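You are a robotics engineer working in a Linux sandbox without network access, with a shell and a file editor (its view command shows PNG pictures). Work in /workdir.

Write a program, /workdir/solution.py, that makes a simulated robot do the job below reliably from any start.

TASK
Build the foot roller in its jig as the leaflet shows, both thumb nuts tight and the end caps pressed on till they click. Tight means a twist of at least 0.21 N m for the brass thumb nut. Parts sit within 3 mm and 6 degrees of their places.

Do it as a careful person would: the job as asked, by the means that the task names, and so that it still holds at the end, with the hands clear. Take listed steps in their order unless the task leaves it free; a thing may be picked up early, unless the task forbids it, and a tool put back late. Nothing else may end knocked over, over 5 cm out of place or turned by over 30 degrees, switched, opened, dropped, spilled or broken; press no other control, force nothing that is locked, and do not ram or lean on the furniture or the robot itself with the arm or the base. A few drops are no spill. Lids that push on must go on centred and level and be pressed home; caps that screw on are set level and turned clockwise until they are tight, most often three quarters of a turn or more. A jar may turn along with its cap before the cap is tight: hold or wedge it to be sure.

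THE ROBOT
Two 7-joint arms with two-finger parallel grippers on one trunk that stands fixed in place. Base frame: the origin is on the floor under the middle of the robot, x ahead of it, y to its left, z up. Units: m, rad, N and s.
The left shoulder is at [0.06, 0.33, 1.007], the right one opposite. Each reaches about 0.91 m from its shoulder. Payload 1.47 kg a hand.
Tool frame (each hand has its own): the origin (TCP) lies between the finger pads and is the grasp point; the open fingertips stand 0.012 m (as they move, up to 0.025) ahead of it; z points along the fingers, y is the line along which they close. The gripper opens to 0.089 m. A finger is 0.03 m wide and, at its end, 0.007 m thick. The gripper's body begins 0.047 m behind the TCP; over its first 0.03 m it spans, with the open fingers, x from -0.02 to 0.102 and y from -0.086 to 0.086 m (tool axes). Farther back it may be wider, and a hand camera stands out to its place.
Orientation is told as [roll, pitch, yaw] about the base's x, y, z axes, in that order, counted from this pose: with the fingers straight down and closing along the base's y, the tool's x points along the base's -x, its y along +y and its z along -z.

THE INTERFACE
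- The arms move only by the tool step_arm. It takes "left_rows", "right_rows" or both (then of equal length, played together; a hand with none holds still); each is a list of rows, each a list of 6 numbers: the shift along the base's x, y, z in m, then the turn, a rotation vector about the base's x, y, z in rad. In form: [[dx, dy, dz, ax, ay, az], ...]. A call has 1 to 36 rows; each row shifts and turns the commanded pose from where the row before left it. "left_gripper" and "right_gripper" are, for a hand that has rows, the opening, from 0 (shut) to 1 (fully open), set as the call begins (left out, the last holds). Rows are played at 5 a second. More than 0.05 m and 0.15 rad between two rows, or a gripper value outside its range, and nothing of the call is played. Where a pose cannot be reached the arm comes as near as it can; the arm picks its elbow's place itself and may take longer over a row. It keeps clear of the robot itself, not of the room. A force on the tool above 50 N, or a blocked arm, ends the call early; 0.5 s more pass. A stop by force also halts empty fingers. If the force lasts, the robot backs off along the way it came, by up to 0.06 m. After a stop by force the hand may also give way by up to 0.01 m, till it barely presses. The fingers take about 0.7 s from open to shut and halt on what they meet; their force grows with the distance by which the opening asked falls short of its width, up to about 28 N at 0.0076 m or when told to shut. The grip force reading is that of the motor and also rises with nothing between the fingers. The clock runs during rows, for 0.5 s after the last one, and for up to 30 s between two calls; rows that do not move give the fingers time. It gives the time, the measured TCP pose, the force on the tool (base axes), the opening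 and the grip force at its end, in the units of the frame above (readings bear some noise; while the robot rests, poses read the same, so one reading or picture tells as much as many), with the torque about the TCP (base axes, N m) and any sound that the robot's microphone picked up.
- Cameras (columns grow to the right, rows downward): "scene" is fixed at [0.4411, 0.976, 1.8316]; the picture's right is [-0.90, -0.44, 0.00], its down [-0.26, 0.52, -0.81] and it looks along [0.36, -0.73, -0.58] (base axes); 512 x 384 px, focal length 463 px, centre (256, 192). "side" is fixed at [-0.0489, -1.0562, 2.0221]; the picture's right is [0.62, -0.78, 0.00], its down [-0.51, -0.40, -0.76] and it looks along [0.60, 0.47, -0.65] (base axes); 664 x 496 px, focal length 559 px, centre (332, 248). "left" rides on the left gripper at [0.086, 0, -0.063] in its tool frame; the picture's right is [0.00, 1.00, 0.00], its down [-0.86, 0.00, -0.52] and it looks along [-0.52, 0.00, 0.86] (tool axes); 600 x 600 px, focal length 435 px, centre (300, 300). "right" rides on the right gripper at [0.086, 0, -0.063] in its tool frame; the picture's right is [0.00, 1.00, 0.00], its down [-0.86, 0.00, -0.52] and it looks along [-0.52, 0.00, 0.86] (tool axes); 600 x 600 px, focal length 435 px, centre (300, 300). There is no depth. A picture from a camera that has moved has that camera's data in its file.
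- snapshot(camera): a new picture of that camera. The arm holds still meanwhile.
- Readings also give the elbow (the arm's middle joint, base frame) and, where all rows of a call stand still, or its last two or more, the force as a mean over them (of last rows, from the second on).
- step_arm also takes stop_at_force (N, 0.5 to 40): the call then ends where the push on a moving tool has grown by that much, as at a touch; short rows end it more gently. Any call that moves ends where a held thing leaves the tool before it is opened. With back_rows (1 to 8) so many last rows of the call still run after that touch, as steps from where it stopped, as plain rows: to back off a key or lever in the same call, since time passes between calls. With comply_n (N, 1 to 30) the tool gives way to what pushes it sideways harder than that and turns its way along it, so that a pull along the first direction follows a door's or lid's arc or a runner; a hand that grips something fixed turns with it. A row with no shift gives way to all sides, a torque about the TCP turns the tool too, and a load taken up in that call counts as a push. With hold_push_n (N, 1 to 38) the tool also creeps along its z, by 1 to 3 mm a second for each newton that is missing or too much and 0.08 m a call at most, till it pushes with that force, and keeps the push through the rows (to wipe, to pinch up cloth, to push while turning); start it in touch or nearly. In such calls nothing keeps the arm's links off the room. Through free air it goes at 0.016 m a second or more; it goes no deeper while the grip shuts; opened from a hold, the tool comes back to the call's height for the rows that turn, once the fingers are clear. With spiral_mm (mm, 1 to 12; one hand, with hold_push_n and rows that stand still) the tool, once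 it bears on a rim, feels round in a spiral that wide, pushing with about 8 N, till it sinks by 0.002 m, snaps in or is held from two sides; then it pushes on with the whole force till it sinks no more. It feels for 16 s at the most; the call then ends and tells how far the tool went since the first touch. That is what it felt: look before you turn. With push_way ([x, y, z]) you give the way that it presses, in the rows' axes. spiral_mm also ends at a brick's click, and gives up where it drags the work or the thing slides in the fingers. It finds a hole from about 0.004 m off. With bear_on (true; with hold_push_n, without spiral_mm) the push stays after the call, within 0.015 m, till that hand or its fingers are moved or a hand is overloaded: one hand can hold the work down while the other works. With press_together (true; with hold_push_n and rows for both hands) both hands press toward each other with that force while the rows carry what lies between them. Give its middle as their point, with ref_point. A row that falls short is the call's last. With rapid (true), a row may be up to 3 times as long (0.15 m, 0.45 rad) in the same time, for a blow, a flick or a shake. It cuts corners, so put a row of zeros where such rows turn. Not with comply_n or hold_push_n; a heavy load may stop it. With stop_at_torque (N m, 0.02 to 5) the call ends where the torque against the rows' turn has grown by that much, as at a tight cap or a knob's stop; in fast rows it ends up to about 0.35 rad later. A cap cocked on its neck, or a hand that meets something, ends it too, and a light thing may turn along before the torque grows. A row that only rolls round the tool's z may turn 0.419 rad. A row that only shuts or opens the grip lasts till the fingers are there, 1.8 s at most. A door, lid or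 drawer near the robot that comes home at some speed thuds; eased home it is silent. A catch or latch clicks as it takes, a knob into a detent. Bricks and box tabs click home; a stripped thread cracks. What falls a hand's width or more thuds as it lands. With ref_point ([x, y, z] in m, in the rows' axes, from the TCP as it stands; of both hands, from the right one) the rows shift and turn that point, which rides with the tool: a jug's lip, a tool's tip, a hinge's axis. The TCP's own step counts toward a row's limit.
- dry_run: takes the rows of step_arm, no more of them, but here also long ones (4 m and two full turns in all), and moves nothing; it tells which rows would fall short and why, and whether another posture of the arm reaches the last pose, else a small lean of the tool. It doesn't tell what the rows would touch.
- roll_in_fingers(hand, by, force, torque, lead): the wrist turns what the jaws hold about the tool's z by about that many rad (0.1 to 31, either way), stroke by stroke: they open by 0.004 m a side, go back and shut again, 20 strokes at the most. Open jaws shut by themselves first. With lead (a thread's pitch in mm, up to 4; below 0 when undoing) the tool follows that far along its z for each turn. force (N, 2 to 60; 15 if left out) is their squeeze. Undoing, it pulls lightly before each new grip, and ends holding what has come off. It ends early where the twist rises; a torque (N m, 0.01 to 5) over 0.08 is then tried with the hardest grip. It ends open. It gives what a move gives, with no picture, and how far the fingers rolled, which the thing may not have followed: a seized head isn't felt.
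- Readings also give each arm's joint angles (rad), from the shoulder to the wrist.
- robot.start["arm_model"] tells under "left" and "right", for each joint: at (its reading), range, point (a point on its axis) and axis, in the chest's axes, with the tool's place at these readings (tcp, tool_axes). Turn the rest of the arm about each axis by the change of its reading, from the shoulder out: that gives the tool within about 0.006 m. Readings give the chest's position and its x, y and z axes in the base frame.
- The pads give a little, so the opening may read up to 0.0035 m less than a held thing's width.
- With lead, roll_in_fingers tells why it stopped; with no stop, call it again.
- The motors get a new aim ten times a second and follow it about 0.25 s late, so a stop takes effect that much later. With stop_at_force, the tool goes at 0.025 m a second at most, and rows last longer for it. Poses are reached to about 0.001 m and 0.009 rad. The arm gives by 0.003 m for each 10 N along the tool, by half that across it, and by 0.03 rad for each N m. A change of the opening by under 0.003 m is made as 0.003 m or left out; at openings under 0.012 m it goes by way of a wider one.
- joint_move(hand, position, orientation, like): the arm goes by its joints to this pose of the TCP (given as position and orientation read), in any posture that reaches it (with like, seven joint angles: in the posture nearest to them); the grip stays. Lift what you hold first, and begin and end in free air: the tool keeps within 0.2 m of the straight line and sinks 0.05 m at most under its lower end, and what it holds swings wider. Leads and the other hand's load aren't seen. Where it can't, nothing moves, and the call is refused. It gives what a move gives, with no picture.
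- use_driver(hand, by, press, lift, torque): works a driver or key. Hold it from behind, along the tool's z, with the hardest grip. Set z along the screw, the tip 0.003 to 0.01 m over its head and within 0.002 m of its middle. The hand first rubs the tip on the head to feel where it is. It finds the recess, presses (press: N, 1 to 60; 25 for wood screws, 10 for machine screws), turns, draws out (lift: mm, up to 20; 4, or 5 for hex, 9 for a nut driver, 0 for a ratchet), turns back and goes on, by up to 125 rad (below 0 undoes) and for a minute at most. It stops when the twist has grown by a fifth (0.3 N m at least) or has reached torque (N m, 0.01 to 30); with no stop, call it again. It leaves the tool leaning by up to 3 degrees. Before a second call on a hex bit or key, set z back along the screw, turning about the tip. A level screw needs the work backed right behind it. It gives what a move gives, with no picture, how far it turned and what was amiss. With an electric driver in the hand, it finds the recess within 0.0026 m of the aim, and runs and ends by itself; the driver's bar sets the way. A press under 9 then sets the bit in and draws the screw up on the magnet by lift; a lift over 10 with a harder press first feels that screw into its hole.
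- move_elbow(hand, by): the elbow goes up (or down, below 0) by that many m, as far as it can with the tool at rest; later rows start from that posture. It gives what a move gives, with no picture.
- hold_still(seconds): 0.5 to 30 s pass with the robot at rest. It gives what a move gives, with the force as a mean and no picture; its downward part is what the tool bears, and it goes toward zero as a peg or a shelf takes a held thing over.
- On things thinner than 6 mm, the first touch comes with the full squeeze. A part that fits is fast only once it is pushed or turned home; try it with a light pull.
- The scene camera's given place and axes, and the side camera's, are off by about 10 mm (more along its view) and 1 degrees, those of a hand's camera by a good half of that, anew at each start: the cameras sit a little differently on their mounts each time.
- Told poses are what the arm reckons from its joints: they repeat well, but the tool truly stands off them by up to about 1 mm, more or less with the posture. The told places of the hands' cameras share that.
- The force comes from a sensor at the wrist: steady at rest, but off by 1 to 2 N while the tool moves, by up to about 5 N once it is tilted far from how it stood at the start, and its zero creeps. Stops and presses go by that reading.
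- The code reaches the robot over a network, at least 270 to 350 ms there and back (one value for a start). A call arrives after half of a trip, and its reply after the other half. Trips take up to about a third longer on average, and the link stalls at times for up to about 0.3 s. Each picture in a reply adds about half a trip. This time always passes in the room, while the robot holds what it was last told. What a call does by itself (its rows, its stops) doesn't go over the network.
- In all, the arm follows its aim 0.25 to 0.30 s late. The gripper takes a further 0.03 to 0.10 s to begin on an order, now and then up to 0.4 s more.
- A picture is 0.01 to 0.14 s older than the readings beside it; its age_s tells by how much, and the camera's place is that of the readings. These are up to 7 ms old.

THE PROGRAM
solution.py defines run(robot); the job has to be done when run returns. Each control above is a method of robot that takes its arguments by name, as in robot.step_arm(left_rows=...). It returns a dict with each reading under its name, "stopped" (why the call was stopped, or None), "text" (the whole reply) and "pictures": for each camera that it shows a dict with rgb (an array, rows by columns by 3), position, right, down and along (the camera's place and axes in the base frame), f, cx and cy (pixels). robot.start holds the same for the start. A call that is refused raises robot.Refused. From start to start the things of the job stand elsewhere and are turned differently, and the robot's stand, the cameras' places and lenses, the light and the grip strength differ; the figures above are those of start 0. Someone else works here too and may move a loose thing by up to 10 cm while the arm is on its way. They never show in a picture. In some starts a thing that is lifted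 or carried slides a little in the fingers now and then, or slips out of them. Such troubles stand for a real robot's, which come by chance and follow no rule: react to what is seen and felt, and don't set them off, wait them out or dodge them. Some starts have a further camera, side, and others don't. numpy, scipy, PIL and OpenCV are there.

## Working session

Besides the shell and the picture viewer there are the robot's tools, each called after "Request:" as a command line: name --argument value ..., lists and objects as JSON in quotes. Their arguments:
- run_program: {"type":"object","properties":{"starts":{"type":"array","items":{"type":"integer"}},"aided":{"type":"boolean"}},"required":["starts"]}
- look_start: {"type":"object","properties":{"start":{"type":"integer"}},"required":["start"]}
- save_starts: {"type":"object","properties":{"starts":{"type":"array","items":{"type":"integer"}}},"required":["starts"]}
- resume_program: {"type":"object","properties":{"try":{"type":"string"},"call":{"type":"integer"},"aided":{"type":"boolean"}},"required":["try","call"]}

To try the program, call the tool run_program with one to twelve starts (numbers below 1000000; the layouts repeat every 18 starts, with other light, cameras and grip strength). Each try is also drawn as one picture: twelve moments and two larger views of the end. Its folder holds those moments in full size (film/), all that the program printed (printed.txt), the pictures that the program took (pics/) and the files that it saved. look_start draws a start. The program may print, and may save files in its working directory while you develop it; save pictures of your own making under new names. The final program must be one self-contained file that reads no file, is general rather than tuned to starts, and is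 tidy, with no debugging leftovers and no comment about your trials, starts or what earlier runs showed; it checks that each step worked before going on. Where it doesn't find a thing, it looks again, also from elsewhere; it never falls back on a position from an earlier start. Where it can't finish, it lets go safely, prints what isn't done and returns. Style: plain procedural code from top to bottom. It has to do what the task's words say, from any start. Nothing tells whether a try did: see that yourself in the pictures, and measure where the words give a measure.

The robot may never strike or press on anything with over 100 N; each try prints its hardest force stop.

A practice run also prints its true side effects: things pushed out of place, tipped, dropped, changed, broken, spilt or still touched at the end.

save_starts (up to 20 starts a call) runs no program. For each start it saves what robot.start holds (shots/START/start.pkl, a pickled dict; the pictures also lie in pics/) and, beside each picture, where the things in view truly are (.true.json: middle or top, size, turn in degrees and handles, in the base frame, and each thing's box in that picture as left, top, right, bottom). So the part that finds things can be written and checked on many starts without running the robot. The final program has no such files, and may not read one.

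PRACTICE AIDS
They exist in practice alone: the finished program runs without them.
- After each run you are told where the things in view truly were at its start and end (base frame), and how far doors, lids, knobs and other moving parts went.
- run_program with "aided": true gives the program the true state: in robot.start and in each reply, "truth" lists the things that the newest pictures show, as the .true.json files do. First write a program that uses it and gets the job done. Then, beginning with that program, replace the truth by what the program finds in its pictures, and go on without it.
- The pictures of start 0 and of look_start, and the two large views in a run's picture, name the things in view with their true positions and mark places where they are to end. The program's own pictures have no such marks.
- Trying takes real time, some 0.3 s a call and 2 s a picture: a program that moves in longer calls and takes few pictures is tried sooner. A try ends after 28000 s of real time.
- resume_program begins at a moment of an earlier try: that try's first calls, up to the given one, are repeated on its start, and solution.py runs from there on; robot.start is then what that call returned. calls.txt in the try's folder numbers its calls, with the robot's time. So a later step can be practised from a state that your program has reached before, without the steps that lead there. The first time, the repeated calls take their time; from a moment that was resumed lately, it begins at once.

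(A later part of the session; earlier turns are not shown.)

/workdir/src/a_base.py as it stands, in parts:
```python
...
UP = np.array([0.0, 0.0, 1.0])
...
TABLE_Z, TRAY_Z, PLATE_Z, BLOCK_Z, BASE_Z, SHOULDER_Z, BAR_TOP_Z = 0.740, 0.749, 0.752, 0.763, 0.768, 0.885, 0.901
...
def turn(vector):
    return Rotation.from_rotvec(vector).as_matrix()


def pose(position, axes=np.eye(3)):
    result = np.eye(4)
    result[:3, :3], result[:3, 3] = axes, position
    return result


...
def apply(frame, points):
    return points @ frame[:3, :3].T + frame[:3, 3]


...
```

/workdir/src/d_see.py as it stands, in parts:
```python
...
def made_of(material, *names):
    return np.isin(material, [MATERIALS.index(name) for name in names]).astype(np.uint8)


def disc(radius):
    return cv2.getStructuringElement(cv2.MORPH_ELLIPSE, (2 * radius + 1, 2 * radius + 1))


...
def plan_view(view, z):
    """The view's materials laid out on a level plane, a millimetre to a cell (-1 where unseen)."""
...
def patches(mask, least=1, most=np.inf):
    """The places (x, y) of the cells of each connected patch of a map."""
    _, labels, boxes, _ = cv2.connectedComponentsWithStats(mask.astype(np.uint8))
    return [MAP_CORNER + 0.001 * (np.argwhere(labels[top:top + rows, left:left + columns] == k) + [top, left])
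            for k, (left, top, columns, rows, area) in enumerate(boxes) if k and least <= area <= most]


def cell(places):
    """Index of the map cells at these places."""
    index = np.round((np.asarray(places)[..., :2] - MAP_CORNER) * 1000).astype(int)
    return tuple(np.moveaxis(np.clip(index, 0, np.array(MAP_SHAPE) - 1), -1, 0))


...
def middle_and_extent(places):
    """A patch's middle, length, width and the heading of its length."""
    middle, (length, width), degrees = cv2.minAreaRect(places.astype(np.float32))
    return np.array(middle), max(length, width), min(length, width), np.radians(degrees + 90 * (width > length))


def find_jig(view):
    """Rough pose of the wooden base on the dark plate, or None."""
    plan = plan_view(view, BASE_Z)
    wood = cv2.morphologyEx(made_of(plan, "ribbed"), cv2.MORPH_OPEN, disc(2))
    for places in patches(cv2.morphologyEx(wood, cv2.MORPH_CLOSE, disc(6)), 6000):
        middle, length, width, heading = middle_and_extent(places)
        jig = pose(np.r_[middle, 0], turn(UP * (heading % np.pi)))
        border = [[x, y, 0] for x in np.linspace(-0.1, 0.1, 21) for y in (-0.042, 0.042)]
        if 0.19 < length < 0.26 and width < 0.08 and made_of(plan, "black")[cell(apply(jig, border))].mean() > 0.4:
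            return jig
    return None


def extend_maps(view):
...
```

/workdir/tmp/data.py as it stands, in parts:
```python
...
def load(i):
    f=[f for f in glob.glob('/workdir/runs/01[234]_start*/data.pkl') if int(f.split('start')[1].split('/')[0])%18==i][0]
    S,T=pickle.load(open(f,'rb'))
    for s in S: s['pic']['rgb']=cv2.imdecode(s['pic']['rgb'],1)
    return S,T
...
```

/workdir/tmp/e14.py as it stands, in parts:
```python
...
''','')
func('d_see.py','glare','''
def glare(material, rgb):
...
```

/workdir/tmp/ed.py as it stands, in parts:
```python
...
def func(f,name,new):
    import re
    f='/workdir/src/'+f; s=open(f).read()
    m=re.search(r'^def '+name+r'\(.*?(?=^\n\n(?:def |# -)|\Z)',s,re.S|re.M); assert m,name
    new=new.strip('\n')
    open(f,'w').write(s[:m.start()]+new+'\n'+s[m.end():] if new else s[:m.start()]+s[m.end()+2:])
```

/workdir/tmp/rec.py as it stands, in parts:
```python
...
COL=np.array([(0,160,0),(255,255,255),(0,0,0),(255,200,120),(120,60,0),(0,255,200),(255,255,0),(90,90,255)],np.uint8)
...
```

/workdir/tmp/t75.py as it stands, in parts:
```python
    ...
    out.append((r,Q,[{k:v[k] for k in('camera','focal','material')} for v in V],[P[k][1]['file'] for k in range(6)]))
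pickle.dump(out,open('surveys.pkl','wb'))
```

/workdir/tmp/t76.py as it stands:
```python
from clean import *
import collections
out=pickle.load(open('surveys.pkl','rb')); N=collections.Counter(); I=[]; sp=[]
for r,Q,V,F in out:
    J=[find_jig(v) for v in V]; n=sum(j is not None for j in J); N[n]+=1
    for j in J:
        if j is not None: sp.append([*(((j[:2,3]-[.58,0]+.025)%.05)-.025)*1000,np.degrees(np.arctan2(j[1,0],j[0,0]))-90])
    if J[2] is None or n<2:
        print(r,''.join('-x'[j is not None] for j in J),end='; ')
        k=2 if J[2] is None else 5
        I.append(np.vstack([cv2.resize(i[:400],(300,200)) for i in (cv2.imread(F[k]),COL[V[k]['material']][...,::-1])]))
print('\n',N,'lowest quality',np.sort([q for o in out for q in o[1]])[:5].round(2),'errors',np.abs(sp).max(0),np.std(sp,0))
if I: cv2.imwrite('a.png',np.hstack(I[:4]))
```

```bash
cd /workdir && cat src/h_job.py
```

```text
# ---------------------------------------------------------------- looking round

def survey_pictures(hand, shift):
    lift_clear(hand)
    set_opening(hand, FULL_OPENING)
    pictures = []
    for y in SURVEY_Y[hand]:
        travel(hand, pose(np.add([0.57, y, 1.08], shift), lean(0, CAMERA_PITCH)))
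        pictures.append(take_picture(hand))
    return pictures


def first_survey():
    """Calibrates both hand cameras, finds the jig and its rods, and maps what lies on the table."""
    views = []
    for shift in SURVEY_SHIFTS:
        qualities = []
        for hand in SURVEY_Y:
            pictures = survey_pictures(hand, shift)
            mount, table, quality = calibrate(pictures)
            if quality > state[hand]["quality"]:
                state[hand].update(mount=mount, table=table, lookup=material_lookup(table), quality=quality)
            views += [(hand, picture) for picture in pictures]
            qualities.append(state[hand]["quality"])
        jigs = [jig for hand, picture in views if (jig := find_jig(make_view(hand, picture, FULL_OPENING))) is not None]
        if jigs and min(qualities) > 0.5 and find_rods(jigs[-1]):
            break
    else:
        raise RuntimeError("the jig was not found")
    fill(state["plate"], jig_solids()[0], 1)
    views = [make_view(hand, picture, FULL_OPENING) for hand, picture in views]
    for view in views:
        extend_maps(view)
    for view in views:
        update_loose_parts(view)


def find_rods(rough_jig):
    """Measures the bare frame from close by. Returns whether its rods were seen."""
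    hand = "right"
    for back in (0.09, 0.12):
        travel(hand, pose(rough_jig[:3, 3] + [-back, 0, VIEW_Z], lean(0, CAMERA_PITCH)))
        if measure_rods(look(hand), range(4), rough_jig, 0.022):
            state["bare jig"] = state["jig"]
            return True
    return False


def search(kind, wanted):
    """Looks over the table from more places till that many loose parts of a kind are known."""
    for shift in SURVEY_SHIFTS:
        for hand in SURVEY_Y:
            if len(loose_parts(kind)) < wanted:
                for picture in survey_pictures(hand, shift):
                    update_loose_parts(make_view(hand, picture, FULL_OPENING))
    return len(loose_parts(kind)) >= wanted


def search_plate(kind, wanted):
    """Looks straight down on the front of the jig's plate. Returns the rough pose of a missing cap on it, or None."""
    hand = "right"
    lift_clear(hand)
    set_opening(hand, FULL_OPENING)
    travel(hand, pose(state["jig"][:3, 3] + [-0.11, 0, VIEW_Z], lean(0, CAMERA_PITCH)))
    view = look(hand)
    update_loose_parts(view)
    return find_cap_on_plate(view) if kind == "cap" and len(loose_parts(kind)) < wanted else None


def loose_parts(kind, near=np.eye(4)):
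    """The poses of the loose parts of a kind, the nearest to a place first."""
    return sorted((frame for other, frame in state["loose"] if other == kind),
                  key=lambda frame: np.linalg.norm(frame[:2, 3] - near[:2, 3]))


def forget(frame):
    state["loose"] = [entry for entry in state["loose"] if entry[1] is not frame]


def level_spread(kind, frame):
    """How a part that rests on something may differ from a guess."""
    return np.array([0.003, 0.003, 1e-5, 1e-5, 1e-5, 0.03 if kind == "bar" else 1e-5 + 0.1 * np.hypot(*frame[:2, 2])])


def fit_roller(kind, rough, views):
    """The pose of a roller that may stand, lean or lie, and how well it fits two views."""
    place = np.r_[rough[:2, 3], TRAY_Z + SIZE[kind][1] - 0.003]
    postures = [np.eye(3)] + [turn(UP * k * np.pi / 6) @ turn([0, np.pi / 2, 0]) for k in range(6)]
    fits = [measure(kind, pose(place, axes), views, np.repeat([0.004, 0.15], 3)) for axes in postures]
    frame, score = max(fits, key=lambda fit: fit[1] + 0.06 * abs(fit[0][2, 2]))
    axis = frame[:3, 2]
    if 0.14 < abs(axis[2]) < np.cos(0.14):
        return frame, score
    flat_axis = unit(axis * (UP if abs(axis[2]) > 0.5 else 1 - UP))
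    flat = resting(kind, frame[:3, 3], Rotation.align_vectors([flat_axis], [axis])[0].as_matrix() @ frame[:3, :3])
    if frame[2, 3] > flat[2, 3] + 0.0065:  # It rests on something else.
        flat = at_height(flat, frame[2, 3])
    return measure(kind, flat, views, level_spread(kind, flat), reach=0.004)[0], score


def fit_resting(kind, rough, views, axes):
    """The pose of a part that rests with about these axes, as the mean over two views, and how well it fits."""
    guess = resting(kind, rough[:3, 3], axes)
    (one, other), scores = zip(*(measure(kind, guess, [view], level_spread(kind, guess)) for view in views))
    total = sum(scores)
    for frame, view in zip((one, other), views):
        total += 0 if kind == "bar" else bore_evidence(kind, frame, view)
        total += sheen_evidence(frame, view) if kind == "cap" else 0
    return pose((one[:3, 3] + other[:3, 3]) / 2, turn(rotation_between(one, other) / 2) @ one[:3, :3]), total / 2


def fit_loose_part(kind, rough, views):
    """The pose of a loose part, and how well it fits two views."""
    if kind in ROLLERS:
        return fit_roller(kind, rough, views)
    if kind == "bar":
        postures = [turn(UP * angle) @ rough[:3, :3] for angle in (0, np.pi)]
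    else:
        postures = [np.eye(3), UPSIDE_DOWN[:3, :3]]
        postures += [turn(UP * k * np.pi / 6) @ turn([0, tilt, 0]) for tilt in LYING_TILTS[kind] for k in range(12)]
    fits = [fit_resting(kind, rough, views, axes) for axes in postures]
    return max(fits, key=lambda fit: fit[1] + 0.04 * fit[0][2, 2] ** 3)


def examine(kind, rough, goal, back, swerve):
    """Looks at a loose part from two sides, at a small one from closer by. Returns its pose, or None."""
    plan = plan_move(kind, rough, goal)
    hand = plan[0] if plan else "left" if rough[1, 3] > 0 else "right"
    heading = bearing(hand, rough[:3, 3]) + swerve
    z, aside = (CLOSE_VIEW_Z, 0.06) if kind in LYING_TILTS else (VIEW_Z, 0.1)
    views = []
    for side in (1, -1):
        place = np.r_[rough[:2, 3], z] + turn(UP * heading) @ [-back, side * aside, 0]
        viewpoint = pose(np.maximum(place, [0.4, -1, 0]), lean(heading, CAMERA_PITCH))
        room = headroom(hand_points("cap", 0.07), viewpoint[None], height_maps()[1])[0]
        travel(hand, shifted(viewpoint, UP * max(0.02 - room, 0)))
        views.append(look(hand))
        update_loose_parts(views[-1])
    nearby = [frame for frame in loose_parts(kind, rough) if np.linalg.norm(frame[:2, 3] - rough[:2, 3]) < 0.04]
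    spotted = (nearby + [rough])[0]
    forget(spotted)
    frame, score = fit_loose_part(kind, spotted, views)
    if score < (0.4 if nearby else 0.7):
        return None
    state["loose"].append((kind, frame))
    return frame


def is_in_place(hand, kind, rod, z):
    """Looks from the front whether the near half of a part's top shows at its seat."""
    radius, half_height = SIZE[kind]
    middle = seat(kind, rod, z)[:3, 3]
    top = middle + np.vstack([ring(share * radius, rise * half_height)[11:26]
                              for share, rise in ((0.6, 1), (0.75, 1), (0.9, 0.7))])
    materials = ["ribbed", "white"] if "ribbed" in MADE_OF[kind] else MADE_OF[kind]  # Pale wood may be overexposed.
    for back in (0.17, 0.21):
        travel(hand, pose(np.r_[middle[:2], VIEW_Z] - [back, 0, 0], lean(0, 0.8)))
        view = look(hand)
        if sample(made_of(view["material"], *materials).astype(float), pixels_of(view, top)).mean() > 0.6:
            return True
    return False


# ---------------------------------------------------------------- picking and placing

def close_on(hand, stations, opening, kind=None):
    """Feels its way down through some poses and shuts the fingers at the last.

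    Returns whether they hold something there, and if a kind is given, something of that width.
    """
    if glide(hand, at_height(stations[0], aim(hand)[2, 3] - 0.002)):
        follow(hand, lines(aim(hand), stations, 0.004), stop_at_force=5)
    if is_at(hand, stations[-1], 0.003 if kind else 0.008):
        set_opening(hand, 0)
        if holds(hand) and (kind is None or spans(hand, kind)):
            return True
        set_opening(hand, opening)
    state[hand]["failed"].append(stations[-1])
    return False


def pick_up(hand, kind, frame, held):
    """Grips a loose part and notes its pose in the tool frame. Returns False with an empty hand."""
    opening = 2 * SIZE[kind][0] + PICK_SPARE
    target = best_pose(hand, kind, frame, held, height_maps(frame), PICK_SPARE)
    set_opening(hand, opening)
    if not travel(hand, shifted(target, 0.05 * UP)):
        return False
    seen, score = measure(kind, frame, [look(hand)], level_spread(kind, frame))
    if score < 0.4 or np.linalg.norm(seen[:3, 3] - frame[:3, 3]) > 0.006:
        return False
    if not close_on(hand, [seen @ np.linalg.inv(frame) @ target], opening, kind):
        return False
    gripped = at_height(tool(hand) @ held, seen[2, 3])
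    if abs(seen[2, 2]) > 0.85:  # A lying part shows end on, which tells little.
        gripped, _ = measure(kind, gripped, [look(hand)], level_spread(kind, seen), reach=0.006)
    forget(frame)
    state["held"] = np.linalg.inv(tool(hand)) @ gripped
    return True


def let_go(hand):
    """Lowers what the hand holds till it touches, and opens the fingers."""
    lower(hand, TABLE_Z, 0.002, 3)
    set_opening(hand, read(hand, "width") + PLACE_SPARE)


def lay_down(hand, kind, *preferred):
    """Sets the held part down gently, at a preferred place or another free one."""
    heights = height_maps()
    places = [*preferred, *resting_places(kind, heights)]
    for frame in places + [shifted(frame, 0.012 * UP) for frame in places]:
        target = best_pose(hand, kind, frame, state["held"], heights, PLACE_SPARE)
        if target is not None and carry(hand, kind, shifted(target, 0.02 * UP), [target]):
            let_go(hand)
            state["loose"].append((kind, tool(hand) @ state["held"]))
        if not holds(hand):
            return
    raise RuntimeError(f"there is no place to lay the {NAMES[kind]} down")


def move_into_open(kind, frame):
    """Tries to pinch a part that gives no proper grip where it lies, and to lay it on the free table."""
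    plan = plan_plate_pinch(kind, frame) or plan_pinch(kind, frame, 5) or plan_pinch(kind, frame, 0)
    if plan is None:
        return
    hand, target, spare = plan
    opening, drawn_back = 2 * SIZE[kind][0] + spare, shifted(target, -0.025 * target[:3, 2])
    set_opening(hand, opening)
    if travel(hand, raised(drawn_back, BAR_TOP_Z + 0.03)) and close_on(hand, [drawn_back, target], opening):
        forget(frame)
        state["held"] = np.linalg.inv(tool(hand)) @ resting(kind, frame[:3, 3], np.eye(3))
    if is_at(hand, target, 0.02):
        glide(hand, drawn_back)
    if holds(hand):
        lay_down(hand, kind)


def inspect(hand, kind, target):
    """Measures the rods and the held part from beside the place where it goes. Returns success."""
    ahead = unit(np.cross(UP, target[:3, 1]))
    if kind == "bar":
        beside = raised(target, max(TIP_Z) + 0.05)
        camera = beside @ pose(CAMERA_AT, CAMERA_AXES)
        centre = camera[:3, 3] + camera[:3, 2] * (max(TIP_Z) - camera[2, 3]) / camera[2, 2]
        beside = shifted(beside, ahead * ((state["jig"][:3, 3] - centre) @ ahead - 0.02) - [0.065, 0, 0])
    else:
        beside = shifted(raised(target, max(TIP_Z) + 0.03), -0.08 * ahead)
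    if not carry(hand, kind, beside, [at_height(target, beside[2, 3]), target]):
        return False
    view = look(hand)
    if view["camera"][2, 2] < -0.6:
        measure_rods(view, bare_rods(), state["bare jig"], 0.004)
    expected, axes = tool(hand) @ state["held"], tool(hand)[:3, :3]
    _, score_if_still = measure(kind, expected, [view], np.full(6, 1e-6), axes, 0.0025)
    if score_if_still < 0.7 and kind != "cap":  # Too little of a cap shows to tell how it has slid.
        slid, score = measure(kind, expected, [view], np.array([0.003, 1e-5, 0.003, 1e-5, 0.05, 1e-5]), axes)
        slide = slid[:3, 3] - expected[:3, 3]
        if score > max(score_if_still + 0.15, 0.45) and np.linalg.norm(slide) < SIZE[kind][0] and slide[2] < 0.003:
            state["held"] = np.linalg.inv(tool(hand)) @ slid
            return True
    return score_if_still > 0.35


def bare_rods():
    covered = [rod for kind, rod, _ in state["built"] if kind in ("nut", "cap")]
    return [rod for rod in range(4) if rod not in covered]


def feel_down(hand, kind, target, offsets):
    """Lowers the held part along its rod, trying again a little aside where it catches.

    A roller that jams well on its rod is let loose for a moment, to straighten itself.
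    Returns whether the part went down there, in the fingers or out of them.
    """
    over_tip = shifted(target, UP * (max(TIP_Z) + 0.01 - (RELEASE_Z[kind] - SIZE[kind][1])))
    deepest = target[2, 3] - (0.003 if kind in ROLLERS else 0.008)
    if not (glide(hand, at_height(target, aim(hand)[2, 3]), over_tip) or travel(hand, over_tip)):
        return False
    for offset in offsets:
        if any(offset):
            free = aim(hand)[2, 3] + 0.003
            glide(hand, at_height(aim(hand), free), at_height(shifted(target, offset), free))
        if holds(hand):
            lower(hand, deepest, 0.002 if kind in ROLLERS else 0.0015, 7 if kind == "bar" else 4)
        short = tool(hand)[2, 3] - target[2, 3]
        if not holds(hand) or -0.0065 < short < 0.0025 and is_at(hand, shifted(target, short * UP)):
            return True
    if kind in ROLLERS and short < 0.018:
        for spare in (PLACE_SPARE, -PLACE_SPARE):
            set_opening(hand, 2 * SIZE[kind][0] + spare)
    glide(hand, at_height(aim(hand), over_tip[2, 3]))
    return not holds(hand)


def put_on(hand, kind, rod, z):
    """Puts the held part on its rod and lets go. Returns whether it did."""
    heights = height_maps()
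    target = best_pose(hand, kind, seat(kind, rod, RELEASE_Z[kind]), state["held"], heights, PLACE_SPARE)
    for offsets in (SEARCH_OFFSETS[:7], SEARCH_OFFSETS):
        if target is None or not inspect(hand, kind, target):
            return False
        target = best_pose(hand, kind, seat(kind, rod, RELEASE_Z[kind]), state["held"], heights, PLACE_SPARE, target)
        if target is not None and feel_down(hand, kind, target, offsets):
            break
    else:
        return False
    if kind in ROLLERS and holds(hand):
        deeper = np.array(line(aim(hand), shifted(target, UP * (z - RELEASE_Z[kind])), 0.002))
        free = np.cumprod(np.isfinite(crowding(kind, deeper, heights, PLACE_SPARE))).sum()
        if free > 2:
            lower(hand, deeper[free - 2, 2, 3], 0.004, 4)
    set_opening(hand, 2 * SIZE[kind][0] + PLACE_SPARE)
    return True


def bring(kind, rod, z, attempt):
    """One go at getting a part of a kind onto a rod. Returns the hand that put it there, or None."""
    goal = seat(kind, rod, RELEASE_Z[kind])
    choices = loose_parts(kind, goal)
    frame = examine(kind, choices[attempt // 3 % len(choices)], goal, *VIEWPOINTS[attempt % 3])
    if frame is None:
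        return None
    plan = plan_move(kind, frame, goal)
    if plan is None:
        if attempt % 3 and kind != "bar":
            move_into_open(kind, frame)
        return None
    hand, held, resting_place = plan
    if not pick_up(hand, kind, frame, held):
        return None
    if resting_place is None and put_on(hand, kind, rod, z):
        return hand
    if holds(hand):
        lay_down(hand, kind, frame if resting_place is None else resting_place)
    return None


# ---------------------------------------------------------------- nuts and caps

def working_pose(hand, point, contact, swing):
    """The easiest leaning pose with a point of the hand (tool frame) at a place, free to swing about it."""
    options = [pose(point, lean(bearing(hand, point) + aside, tilt)) @ pose(-np.array(contact))
               for tilt in (0.55, 0.66, 0.8) for aside in (0, 0.2, -0.2)]
    costs = [max(strain(hand, swung(option, point, angle)) for angle in (-swing, swing)) + 20 * (1 + option[2, 2])
             for option in options]
    if not np.isfinite(min(costs)):
        raise RuntimeError("a rod is out of reach")
    return options[np.argmin(costs)]


def swing_to(hand, middle, axis, angle, **options):
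    """Swings the hand about a nut to an angle from the middle of its stroke. Returns whether it was stopped."""
    start = rotation_between(middle, aim(hand))[2]
    angles = np.linspace(start, angle, int(abs(angle - start) / 0.145) + 2)[1:]
    return follow(hand, [swung(middle, axis, between) for between in angles], **options)


def torque_about(hand, axis):
    return (read(hand, "wrist_torque") + np.cross(tool(hand)[:3, 3] - axis, read(hand, "force")))[2]


def resting_torque(hand, axis):
    torques = []
    for _ in range(6):
        follow(hand, [aim(hand)])
        torques.append(torque_about(hand, axis))
    return np.mean(torques)


def final_twist(hand, axis):
    """Turns the nut on in small steps. Returns the greatest torque that it bore.

    The sensor's zero drifts as the hand turns, so it is read with open fingers before and after.
    """
    zero = resting_torque(hand, axis)
    set_opening(hand, 0)
    torques = [zero] * 3
    while len(torques) < 45 and np.mean(torques[-3:]) < zero + WANTED_TORQUE:
        follow(hand, [swung(aim(hand), axis, -0.025)])
        torques.append(torque_about(hand, axis))
    set_opening(hand, NUT_OPENING)
    zeros = np.linspace(zero, resting_torque(hand, axis), len(torques))
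    return np.convolve(torques - zeros, np.full(3, 1 / 3), "valid").max()


def tighten(hand, rod):
    """Turns a nut clockwise, stroke by stroke, till it is tight. Returns False if it is not on its rod."""
    axis = seat("nut", rod, BAR_TOP_Z + 0.0015)[:3, 3]
    middle = working_pose(hand, axis, [-0.0147, 0, fingertip_z(2 * SIZE["nut"][0])], STROKE)
    end = swung(middle, axis, -STROKE)
    if travel(hand, shifted(end, 0.03 * UP)):
        lower(hand, end[2, 3], 0.003, 5)
    if not is_at(hand, end, 0.003):
        return False
    turned, drifts, allowed, resists = 0, [], 0.15, False
    for _ in range(40):
        zero_at_end = read(hand, "wrist_torque")[2]
        swing_to(hand, middle, axis, STROKE)
        if not resists:
            drifts.append(zero_at_end - read(hand, "wrist_torque")[2])
        elif final_twist(hand, axis) > LEAST_TORQUE:
            break
        else:
            allowed = min(allowed + 0.04, 0.27)
            turned += STROKE - rotation_between(middle, tool(hand))[2]
            swing_to(hand, middle, axis, STROKE)
        set_opening(hand, 0)
        if not spans(hand, "nut"):
            set_opening(hand, NUT_OPENING)
            return False
        drift = float(np.clip(np.mean(drifts), 0, 0.15))
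        stopped = swing_to(hand, middle, axis, -STROKE, stop_at_torque=allowed + drift)
        turned += STROKE - rotation_between(middle, tool(hand))[2]
        loaded = torque_about(hand, axis)
        set_opening(hand, NUT_OPENING)
        resists = stopped or loaded - torque_about(hand, axis) > 0.12
    else:
        raise RuntimeError("a thumb nut does not get tight")
    if turned < 25:
        raise RuntimeError("a thumb nut jams before it reaches the bar")
    return True


def press_cap(hand, rod):
    """Presses a cap straight down with the shut fingertips till it clicks. Returns False if it is not on its rod."""
    top = seat("cap", rod, RELEASE_Z["cap"] + SIZE["cap"][1])[:3, 3]
    target = working_pose(hand, top, [-0.0135, 0, fingertip_z(0)], 0)
    lift_clear(hand)
    set_opening(hand, 0)
    for _ in range(3):
        if not travel(hand, shifted(target, 0.01 * UP)):
            raise RuntimeError("an end cap is out of reach")
        unloaded, force = read(hand, "force"), np.zeros(3)
        lower(hand, target[2, 3] - 0.01, 0.0015, 3)
        if abs(tool(hand)[2, 3] - target[2, 3]) > 0.0045:
            return False
        for _ in range(35):
            if state["clicks"] or force[2] > 41:
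                break
            follow(hand, [shifted(aim(hand), np.r_[0.0001 * force[:2], -0.0018])])
            force = read(hand, "force") - unloaded
        glide(hand, at_height(aim(hand), target[2, 3]), shifted(target, 0.01 * UP))
        if state["clicks"]:
            return True
    raise RuntimeError("an end cap does not click")


# ---------------------------------------------------------------- the job

def round_up(kind):
    """Finds all the parts of a kind that are not built in yet. Returns success."""
    wanted = KIT[kind] - sum(other == kind for other, _, _ in state["built"])
    for _ in range(6):
        if len(loose_parts(kind)) >= wanted or (frame := search_plate(kind, wanted)) is None:
            break
        move_into_open(kind, frame)
    return search(kind, wanted)


def build_in(kind, rod, z):
    """Gets a part onto its rod, fixes it there if it is a nut or a cap, and makes sure of it."""
    for hand in SIDE:
        state[hand]["failed"] = []
    for attempt in range(12):
        if not round_up(kind) and not loose_parts(kind):
            raise RuntimeError(f"no loose {NAMES[kind]} is found")
        state["clicks"] = 0
        hand = bring(kind, rod, z, attempt)
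        if hand is None:
            continue
        if kind == "nut":
            is_done = tighten(hand, rod)
        elif kind == "cap":
            is_done = press_cap(hand, rod)
        else:
            is_done = is_in_place(hand, kind, rod, z)
        if is_done:
            state["built"].append((kind, rod, z))
            return
        if not round_up(kind):
            raise RuntimeError(f"the {NAMES[kind]} does not sit in its place")
    raise RuntimeError(f"the {NAMES[kind]} cannot be put on")


def build():
    first_survey()
    for level, layer in enumerate(LAYERS):
        for rod, kind in enumerate(layer):
            build_in(kind, rod, BASE_Z + (2 * level + 1) * SIZE[kind][1])
        state["to do"].pop(0)
    for kind, rod in (("bar", 0), ("nut", 0), ("nut", 3), ("cap", 1), ("cap", 2)):
        build_in(kind, rod, RELEASE_Z[kind])
        state["to do"].pop(0)


def run(robot):
    state.clear()
    state.update({"robot": robot, "reading": dict(robot.start), "clicks": 0, "loose": [], "built": []})
    state.update({name: np.zeros(MAP_SHAPE, np.uint8) for name in ("table", "tray", "plate", "leaflet")})
    for hand in SIDE:
        tcp = apply(np.linalg.inv(told_camera(robot.start["pictures"][hand])), read(hand, "position"))
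        state[hand] = {"aim": tool(hand), "tool from camera": pose(tcp, CAMERA_AXES.T), "failed": [], "quality": -1}
    state["to do"] = ["first layer of rollers", "second layer of rollers", "third layer of rollers", "side bar",
                      "left thumb nut", "right thumb nut", "left end cap", "right end cap"]
    try:
        build()
        print("The foot roller is built.")
    except (RuntimeError, robot.Refused) as trouble:
        print(f"Stopped because {trouble}. Not done: {', '.join(state['to do'])}.")
    for hand in SIDE:
        if holds(hand):
            let_go(hand)
    for hand in SIDE:
        park(hand)
```

```bash
cd /workdir/tmp && cat clean.py | head -30; cat > t77.py <<'E'
from clean import *
import collections
out=pickle.load(open('surveys.pkl','rb'))
def why(view):
    plan = plan_view(view, BASE_Z)
    wood = cv2.morphologyEx(made_of(plan, "ribbed"), cv2.MORPH_OPEN, disc(2))
    res=[]
    for places in patches(cv2.morphologyEx(wood, cv2.MORPH_CLOSE, disc(6)), 6000):
        middle, length, width, heading = middle_and_extent(places)
        jig = pose(np.r_[middle, 0], turn(UP * (heading % np.pi)))
        border = [[x, y, 0] for x in np.linspace(-0.1, 0.1, 21) for y in (-0.042, 0.042)]
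        if abs(middle[1])<0.15 and 0.45<middle[0]<0.75: res.append((middle.round(3),round(length,3),round(width,3),made_of(plan, "black")[cell(apply(jig, border))].mean().round(2)))
    return res
for r,Q,V,F in out:
    J=[find_jig(v) for v in V]
    if sum(j is not None for j in J)==0: print(r,why(V[2]),why(V[5]))
E
python t77.py
```

```text
# loads the pictures of a run of the clean build and repeats its first survey
from rec import *
import json,os
def load_clean(run):
    P={}
    for f in sorted(glob.glob(f'/workdir/runs/{run}/pics/*.json'),key=lambda f:int(os.path.basename(f).split('_')[0])):
        n,h=os.path.basename(f)[:-5].split('_')[:2]
        if h in SIDE and int(n): 
            p={k:np.array(v) if isinstance(v,list) else v for k,v in json.load(open(f)).items()}; p['file']=f[:-4]+'png'; p['n']=int(n); P[len(P)]=(h,p)
    state.update(reading={'chest position':[0,0,1.0067]},loose=[],built=[],**{n:np.zeros(MAP_SHAPE,np.uint8) for n in('table','tray','plate','leaflet')})
    for h,ks in (('right',(0,1,2)),('left',(3,4,5))):
        m,t,q=calibrate([pic(P,k) for k in ks]); state[h]=dict(mount=m,lookup=material_lookup(t),failed=[],table=t); state[h]['tool from camera']=np.linalg.inv(pose(CAMERA_AT+TOLD[h],CAMERA_AXES)); print(h,(m[:3,3]-CAMERA_AT)*1000,t,round(q,2))
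    V=[view(P,k) for k in range(6)]
    state['jig']=[j for v in V if (j:=find_jig(v)) is not None][-1]; print(measure_rods(view(P,6),range(4),state['jig'],.022),state['jig'][:3,3])
    fill(state['tray'],jig_solids()[0],1); fill(state['plate'],jig_solids()[0],1)
    for v in V: extend_maps(v)
    for v in V: update_loose_parts(v)
    return P
def pic(P,k): return dict(P[k][1],rgb=cv2.imread(P[k][1]['file'])[...,::-1].copy())
def view(P,k,w=FULL_OPENING): return make_view(P[k][0],pic(P,k),w)
def tool_of(P,k):
    p=P[k][1]; return pose(p['position'],np.c_[p['right'],p['down'],p['along']])@state[P[k][0]]['tool from camera']
def both(P,k,w=FULL_OPENING,size=400): return np.vstack([cv2.resize(i,(size,size),interpolation=cv2.INTER_AREA) for i in (pic(P,k)['rgb'],COL[view(P,k,w)['material']])])
TOLD={'left':np.array([-.75,.87,-.67])/1000,'right':np.array([1.1,.28,-1.07])/1000}
def idx(P,n): return next(k for k in P if P[k][1]['n']==n)
021_start109 [] []
022_start131 [(array([0.739, 0.014]), 0.241, 0.07, np.float64(0.38))] [(array([ 0.734, -0.002]), 0.214, 0.067, np.float64(0.36))]
022_start134 [(array([ 0.738, -0.097]), 0.217, 0.069, np.float64(0.38))] [(array([ 0.737, -0.107]), 0.229, 0.07, np.float64(0.38))]
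023_start149 [(array([0.738, 0.006]), 0.23, 0.069, np.float64(0.36))] [(array([ 0.736, -0.001]), 0.216, 0.071, np.float64(0.36))]
028_start159 [(array([ 0.74, -0.04]), 0.239, 0.075, np.float64(0.38))] [(array([ 0.738, -0.052]), 0.214, 0.073, np.float64(0.36))]
028_start163 [] []
031_start167 [(array([0.735, 0.01 ]), 0.236, 0.065, np.float64(0.36))] [(array([ 0.735, -0.   ]), 0.214, 0.07, np.float64(0.36))]
036_start177 [(array([ 0.739, -0.042]), 0.231, 0.072, np.float64(0.36))] [(array([ 0.736, -0.05 ]), 0.214, 0.073, np.float64(0.36))]
036_start180 [] []
036_start185 [(array([0.736, 0.006]), 0.227, 0.066, np.float64(0.38))] [(array([ 0.735, -0.001]), 0.215, 0.07, np.float64(0.38))]
037_start188 [(array([ 0.738, -0.097]), 0.22, 0.07, np.float64(0.38))] [(array([ 0.738, -0.107]), 0.228, 0.071, np.float64(0.38))]
```

```bash
cd /workdir/tmp && cat > t77.py <<'E'
from clean import *
import collections
out=pickle.load(open('surveys.pkl','rb'))
def why(view):
    plan = plan_view(view, BASE_Z)
    wood = cv2.morphologyEx(made_of(plan, "ribbed"), cv2.MORPH_OPEN, disc(2))
    res=[]
    for places in patches(cv2.morphologyEx(wood, cv2.MORPH_CLOSE, disc(6)), 6000):
        middle, length, width, heading = middle_and_extent(places)
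        jig = pose(np.r_[middle, 0], turn(UP * (heading % np.pi)))
        b=[made_of(plan, "black")[cell(apply(jig, [[x, y, 0] for x in np.linspace(-0.1, 0.1, 21)]))].mean().round(2) for y in (-.042,.042)]
        if .17<length<.3 and width<.12: res.append((middle.round(3).tolist(),round(length,3),round(width,3),round(np.degrees(heading%np.pi)),[float(x) for x in b]))
    return res
I=[]
for r,Q,V,F in out:
    J=[find_jig(v) for v in V]
    if sum(j is not None for j in J)==0:
        print(r,why(V[2]),why(V[5]))
        if r[:3] in('021','028','022') and len(I)<4: I.append(np.vstack([cv2.resize(i[:300,100:500],(400,300)) for i in (cv2.imread(F[5]),COL[V[5]['material']][...,::-1])]))
cv2.imwrite('a.png',np.hstack(I[:3]))
E
python t77.py
```

```text
021_start109 [([0.733, -0.2], 0.217, 0.066, 90, [0.0, 0.71])] [([0.734, -0.207], 0.23, 0.068, 90, [0.0, 0.71])]
022_start131 [([0.739, 0.014], 0.241, 0.07, 90, [0.0, 0.76]), ([0.758, -0.301], 0.215, 0.054, 90, [0.0, 0.0])] [([0.734, -0.002], 0.214, 0.067, 90, [0.0, 0.71])]
022_start134 [([0.738, -0.097], 0.217, 0.069, 90, [0.0, 0.76])] [([0.737, -0.107], 0.229, 0.07, 91, [0.0, 0.76])]
023_start149 [([0.738, 0.006], 0.23, 0.069, 90, [0.0, 0.71]), ([0.758, -0.303], 0.216, 0.056, 90, [0.0, 0.0])] [([0.736, -0.001], 0.216, 0.071, 90, [0.0, 0.71])]
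028_start159 [([0.411, -0.301], 0.198, 0.084, 11, [0.0, 0.0]), ([0.74, -0.04], 0.239, 0.075, 89, [0.0, 0.76]), ([0.772, -0.328], 0.218, 0.055, 104, [0.0, 0.0])] [([0.738, -0.052], 0.214, 0.073, 90, [0.0, 0.71])]
028_start163 [([0.735, -0.198], 0.215, 0.065, 90, [0.0, 0.71])] [([0.742, -0.192], 0.203, 0.075, 90, [0.0, 0.76])]
031_start167 [([0.735, 0.01], 0.236, 0.065, 90, [0.0, 0.71]), ([0.758, -0.301], 0.214, 0.055, 90, [0.0, 0.0])] [([0.735, -0.0], 0.214, 0.07, 89, [0.0, 0.71])]
036_start177 [([0.739, -0.042], 0.231, 0.072, 90, [0.0, 0.71]), ([0.771, -0.326], 0.215, 0.055, 104, [0.0, 0.0])] [([0.736, -0.05], 0.214, 0.073, 91, [0.0, 0.71])]
036_start180 [([0.738, -0.2], 0.216, 0.07, 90, [0.0, 0.71])] [([0.736, -0.194], 0.204, 0.069, 90, [0.0, 0.76])]
036_start185 [([0.736, 0.006], 0.227, 0.066, 91, [0.0, 0.76]), ([0.76, -0.302], 0.216, 0.055, 90, [0.0, 0.0])] [([0.735, -0.001], 0.215, 0.07, 89, [0.05, 0.71])]
037_start188 [([0.738, -0.097], 0.22, 0.07, 89, [0.0, 0.76])] [([0.738, -0.107], 0.228, 0.071, 90, [0.0, 0.76])]
```

View /workdir/tmp/a.png

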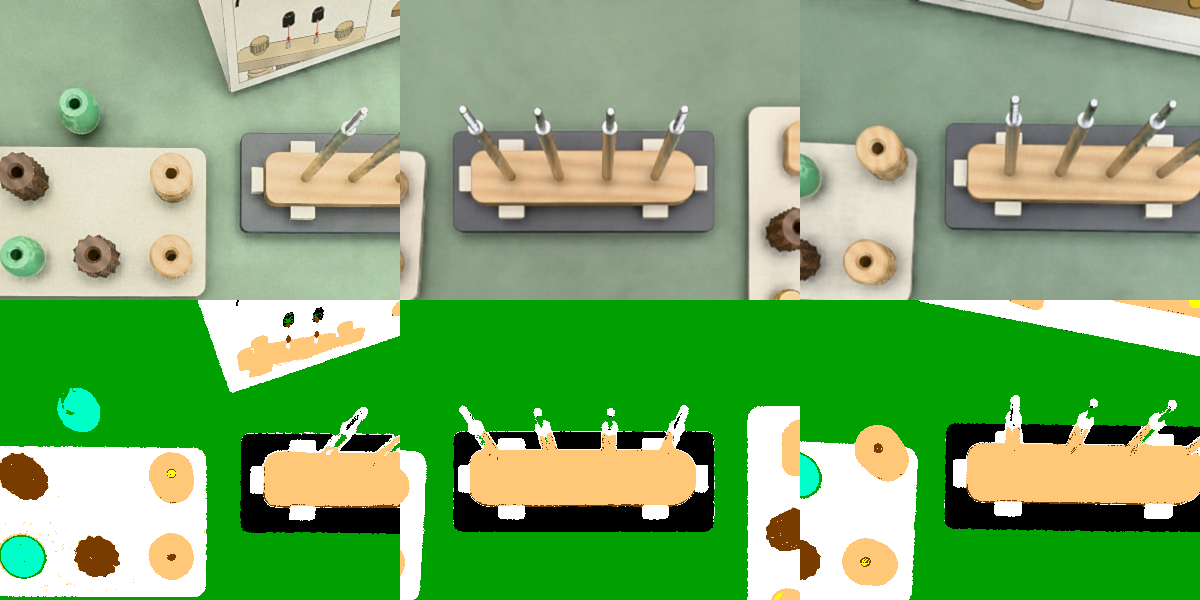

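```bash
cd /workdir/tmp && cat ed.py && cat rec.py | head -20 && python - <<'E'
from ed import *
func('d_see.py','find_jig','''def find_jig(view):
    """Rough pose of the wooden base, known by the dark plate in front of it, or None."""
    plan = plan_view(view, BASE_Z)
    wood = cv2.morphologyEx(made_of(plan, "ribbed"), cv2.MORPH_OPEN, disc(2))
    wood = cv2.morphologyEx(wood, cv2.MORPH_CLOSE, disc(6))
    for places in patches(cv2.morphologyEx(wood, cv2.MORPH_OPEN, disc(14)), 6000):  # The rods mirror the wood.
        middle, length, width, heading = middle_and_extent(places)
        jig = pose(np.r_[middle, 0], turn(UP * (heading % np.pi)))
        front = apply(jig, np.linspace([-0.1, 0.042, 0], [0.1, 0.042, 0], 21))
        if 0.19 < length < 0.26 and width < 0.08 and made_of(plan, "black")[cell(front)].mean() > 0.4:
            return jig
    return None
''')
E
cd /workdir && cat tmp/build.sh && cat tmp/expo.sh
```

```text
def sub(f,a,b):
    f='/workdir/src/'+f; s=open(f).read(); assert s.count(a)==1,(f,s.count(a),a); open(f,'w').write(s.replace(a,b))
def func(f,name,new):
    import re
    f='/workdir/src/'+f; s=open(f).read()
    m=re.search(r'^def '+name+r'\(.*?(?=^\n\n(?:def |# -)|\Z)',s,re.S|re.M); assert m,name
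    new=new.strip('\n')
    open(f,'w').write(s[:m.start()]+new+'\n'+s[m.end():] if new else s[:m.start()]+s[m.end()+2:])
from dev import *
import glob
def load_rec(run):
    state['reading']={'chest position':[0,0,1.0067]}
    R,st=pickle.load(open(f'/workdir/runs/{run}/rec.pkl','rb')); state.update(st)
    import re
    for h,l in zip(('right','left'),[l for l in open(f'/workdir/runs/{run}/log.txt') if ' calibrate ' in l][:2]):
        state[h]['lookup']=material_lookup(np.array(re.findall(r'\[([^]]*)\]',l)[1].split(),float))
    P={r[1]:r for r in R if r[0]=='pic'}
    for h in SIDE:
        if 'offset' in state[h] and 'tool from camera' not in st[h]:
            c=[p for p in P.values() if p[2]==h][-1][5][:3,:3].T@state[h]['offset']
            state[h]['tool from camera']=np.linalg.inv(pose(CAMERA_AT+c,CAMERA_AXES))
    state['jig']=P[max(P)][6] if P[max(P)][6] is not None else np.eye(4); state['built']=[]; state['plate']=np.zeros(MAP_SHAPE,np.uint8); fill(state['plate'],jig_solids()[0],1)
    return R,P,run
def shot(D,n):
    r=D[1][n]; p=dict(r[3])
    p['rgb']=cv2.imdecode(p['rgb'],1) if p.get('rgb') is not None else cv2.imread(f'/workdir/runs/{D[2]}/p{n:03d}.png')
    return dict(pic=p,view=make_view(r[2],p,r[4]),hand=r[2],tool=r[5],jig=r[6],built=r[7],loose=r[8],width=r[4],truth=r[9])
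def runs(*pre): return [p.split('/')[-2] for q in pre for p in sorted(glob.glob(f'/workdir/runs/{q}_*/rec.pkl'))]
#!/bin/bash
cd /workdir; cat src/[a-h]_*.py > solution.py; [ "$1" = dev ] && cat src/z_dev.py >> solution.py; python -m py_compile solution.py && rm -rf __pycache__ && wc -l solution.py
#!/bin/bash
cd /workdir/tmp; export OMP_NUM_THREADS=1 OPENBLAS_NUM_THREADS=1
python t72.py $1 $2 022_start121 022_start123 022_start129 022_start117 & python t72.py $1 $2 022_start124 022_start131 022_start134 022_start7; wait
```

```bash
cd /workdir/tmp && head -12 dev.py; time python t76.py; cat t72.py t73.py
```

```text
import sys,time,glob; sys.path.insert(0,'/workdir/tmp')
from data import *
exec(''.join(open(f).read() for f in sorted(glob.glob('/workdir/src/[a-h]_*.py'))))
np.set_printoptions(precision=3,suppress=True,linewidth=200)
cal=pickle.load(open('/workdir/tmp/cal.pkl','rb'))
def kind_of(n): return next((k for k in SIZE if k in n),None) if 'board' not in n else None
def setup(i):
    S,T=load(i)
    for h in SIDE: state[h]=dict(mount=cal[i,h][0],lookup=material_lookup(cal[i,h][1]),failed=[])
    state.update(tray=np.zeros(MAP_SHAPE,np.uint8),built=[],loose=[],reading={'chest position':[0,0,1.0067]})
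    state['table']=np.zeros(MAP_SHAPE,np.uint8); state['leaflet']=np.zeros(MAP_SHAPE,np.uint8)
    for s in S: s['view']=make_view(s['hand'],s['pic'],s['width'])
036_start187 -----x; 
 Counter({3: 54, 2: 26, 1: 1}) lowest quality [0.55 0.57 0.59 0.59 0.6 ] errors [ 5.    15.492  2.045] [1.634 4.061 0.324]
# perception on recorded runs with the exposure raised so that the table's green reads TARGET (0 = as recorded). usage: t72.py TAG TARGET RUNS...
from rec import *
tag,target=sys.argv[1],float(sys.argv[2])
for run in sys.argv[3:]:
    R,P,_=load_rec(run); out={}
    raw=lambda n: cv2.imread(f'/workdir/runs/{run}/p{n:03d}.png')
    gain={}
    def pic(n): return dict(P[n][3],rgb=np.clip(raw(n)*gain[P[n][2]]+.5,0,255).astype(np.uint8))
    for h,ks in (('right',(0,1,2)),('left',(3,4,5))):
        gain[h]=1.; t=calibrate([pic(k) for k in ks])[1]; gain[h]=target/t[1] if target else 1.
        m,t,q=calibrate([pic(k) for k in ks]); out['cal',h]=(m,t,q); state[h].update(lookup=material_lookup(t),mount=m,table=t)
    V={}
    def view(n):
        if n not in V:
            V[n]=make_view(P[n][2],pic(n),P[n][4]); V.pop(n-8,0)
        return V[n]
    out['jig']=[find_jig(view(k)) for k in range(6)]
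    for name in ('table','tray','leaflet'): state[name]=np.zeros(MAP_SHAPE,np.uint8)
    for k in range(6): extend_maps(view(k))
    out['maps']={name:np.packbits(state[name]) for name in ('table','tray','leaflet')}
    groups=[]
    for r in R:
        if r[0]=='pic': groups.append([r])
        else: groups[-1].append(r)
    for i,(p,*rest) in enumerate(groups):
        n=p[1]; state['built']=p[7]
        if p[6] is not None: state['jig']=p[6]
        M=[r for r in rest if r[0]=='measure']
        nxt=groups[i+1][0][7] if i+1<len(groups) else p[7]
        if not rest and len(nxt)>len(p[7]) and nxt[-1][0] not in ('nut','cap'):
            kind,rod,z=nxt[-1]; radius,hh=SIZE[kind]
            top=seat(kind,rod,z)[:3,3]+np.vstack([ring(a*radius,b*hh)[11:26] for a,b in ((.6,1),(.75,1),(.9,.7))])
            out['seat',n]=(kind,sample(made_of(view(n)['material'],*MADE_OF[kind],*['white']*('ribbed' in MADE_OF[kind])).astype(float),pixels_of(view(n),top)).mean())
        elif len(M)>3 or not rest: out['find',n]=find_parts(view(n))
        if len(M)>3: out['fit',n]=(M[0][1],fit_loose_part(M[0][1],M[0][2],[view(n-1),view(n)]))
        else:
            for j,m in enumerate(M): out['measure',n,j]=(m[1],measure(m[1],m[2],[view(n)],*m[4:7]),m[4].max())
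        for r in rest:
            if r[0]=='rods': out['rods',n]=(measure_rods(view(n),r[2],r[4],r[3]),state['jig'],len(p[7]))
    pickle.dump(out,open(f'/workdir/tmp/expo/{tag}_{run}.pkl','wb'))
# compares t72 results with the reference
import sys,glob,pickle,numpy as np,collections as C
for tag in sys.argv[1:]:
    S=C.defaultdict(list); N=C.Counter(); notes=[]
    for f in sorted(glob.glob(f'/workdir/tmp/expo/{tag}_*.pkl')):
        a=pickle.load(open(f.replace('/'+tag+'_','/ref_'),'rb')); b=pickle.load(open(f,'rb')); run=f.split('start')[1][:-4]
        for k,x in a.items():
            y=b[k]
            if k=='jig': S['jig'].append((sum(j is not None for j in x),sum(j is not None for j in y)))
            elif k=='maps': S['maps'].append([(int(((np.unpackbits(y[n])>np.unpackbits(x[n]))).sum()/100),int(((np.unpackbits(y[n])<np.unpackbits(x[n]))).sum()/100)) for n in x])
            elif k[0]=='cal': S['cal'].append((round(1000*float(np.linalg.norm(x[0][:3,3]-y[0][:3,3])),1),round(float(y[2]),2)))
            elif k[0]=='seat': S['seat '+x[0]].append(y[1])
            elif k[0]=='find':
                for name,u,v in (('miss',x,y),('extra',y,x)):
                    for kind,F in u:
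                        N[kind,'all']+=name=='miss'
                        if not any(o==kind and np.linalg.norm(G[:2,3]-F[:2,3])<.012 for o,G in v):
                            N[kind,name]+=1
                            if name=='extra' and kind!='bar': notes.append('+%s:%s:%d(%.2f %.2f)'%(kind,run,k[1],*F[:2,3]))
            elif k[0] in('fit','measure'):
                (F,s),(G,t)=x[1],y[1]; col=0 if x[0]=='bar' else 2; c=F[:3,col]@G[:3,col]
                S[k[0]+(' still' if k[0]=='measure' and x[2]<1e-5 else '')+' '+x[0]].append((1000*np.linalg.norm(F[:3,3]-G[:3,3]),np.degrees(np.arccos(min(1,c if x[0] in('bar','nut','cap') else abs(c)))),s,t))
            elif k[0]=='rods': S['rods'+(' bar' if x[2]>12 else '')].append((1000*np.linalg.norm(x[1][:3,3]-y[1][:3,3]),0,x[0],y[0]))
    print('==',tag,'jig',S.pop('jig'),'\nmaps cm2 (+,-) table/tray/leaflet',S.pop('maps'),'\ncal',S.pop('cal'))
    print('find',' '.join('%s %d -%d +%d;'%(k,N[k,'all'],N[k,'miss'],N[k,'extra']) for k in('bar','nut','cap','ribbed','studded','jade')),*notes[:10])
    for k in sorted(S):
        A=np.array(S[k],float)
        print(k,len(A),'min %.2f'%A.min() if A.ndim==1 else 'mm %.2f/%.2f deg %.1f score %.2f>%.2f min %.2f>%.2f'%(np.median(A[:,0]),A[:,0].max(),A[:,1].max(),*A[:,2:].mean(0),*A[:,2:].min(0)))
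real	0m18.226s
user	0m18.415s
sys	0m2.044s
```

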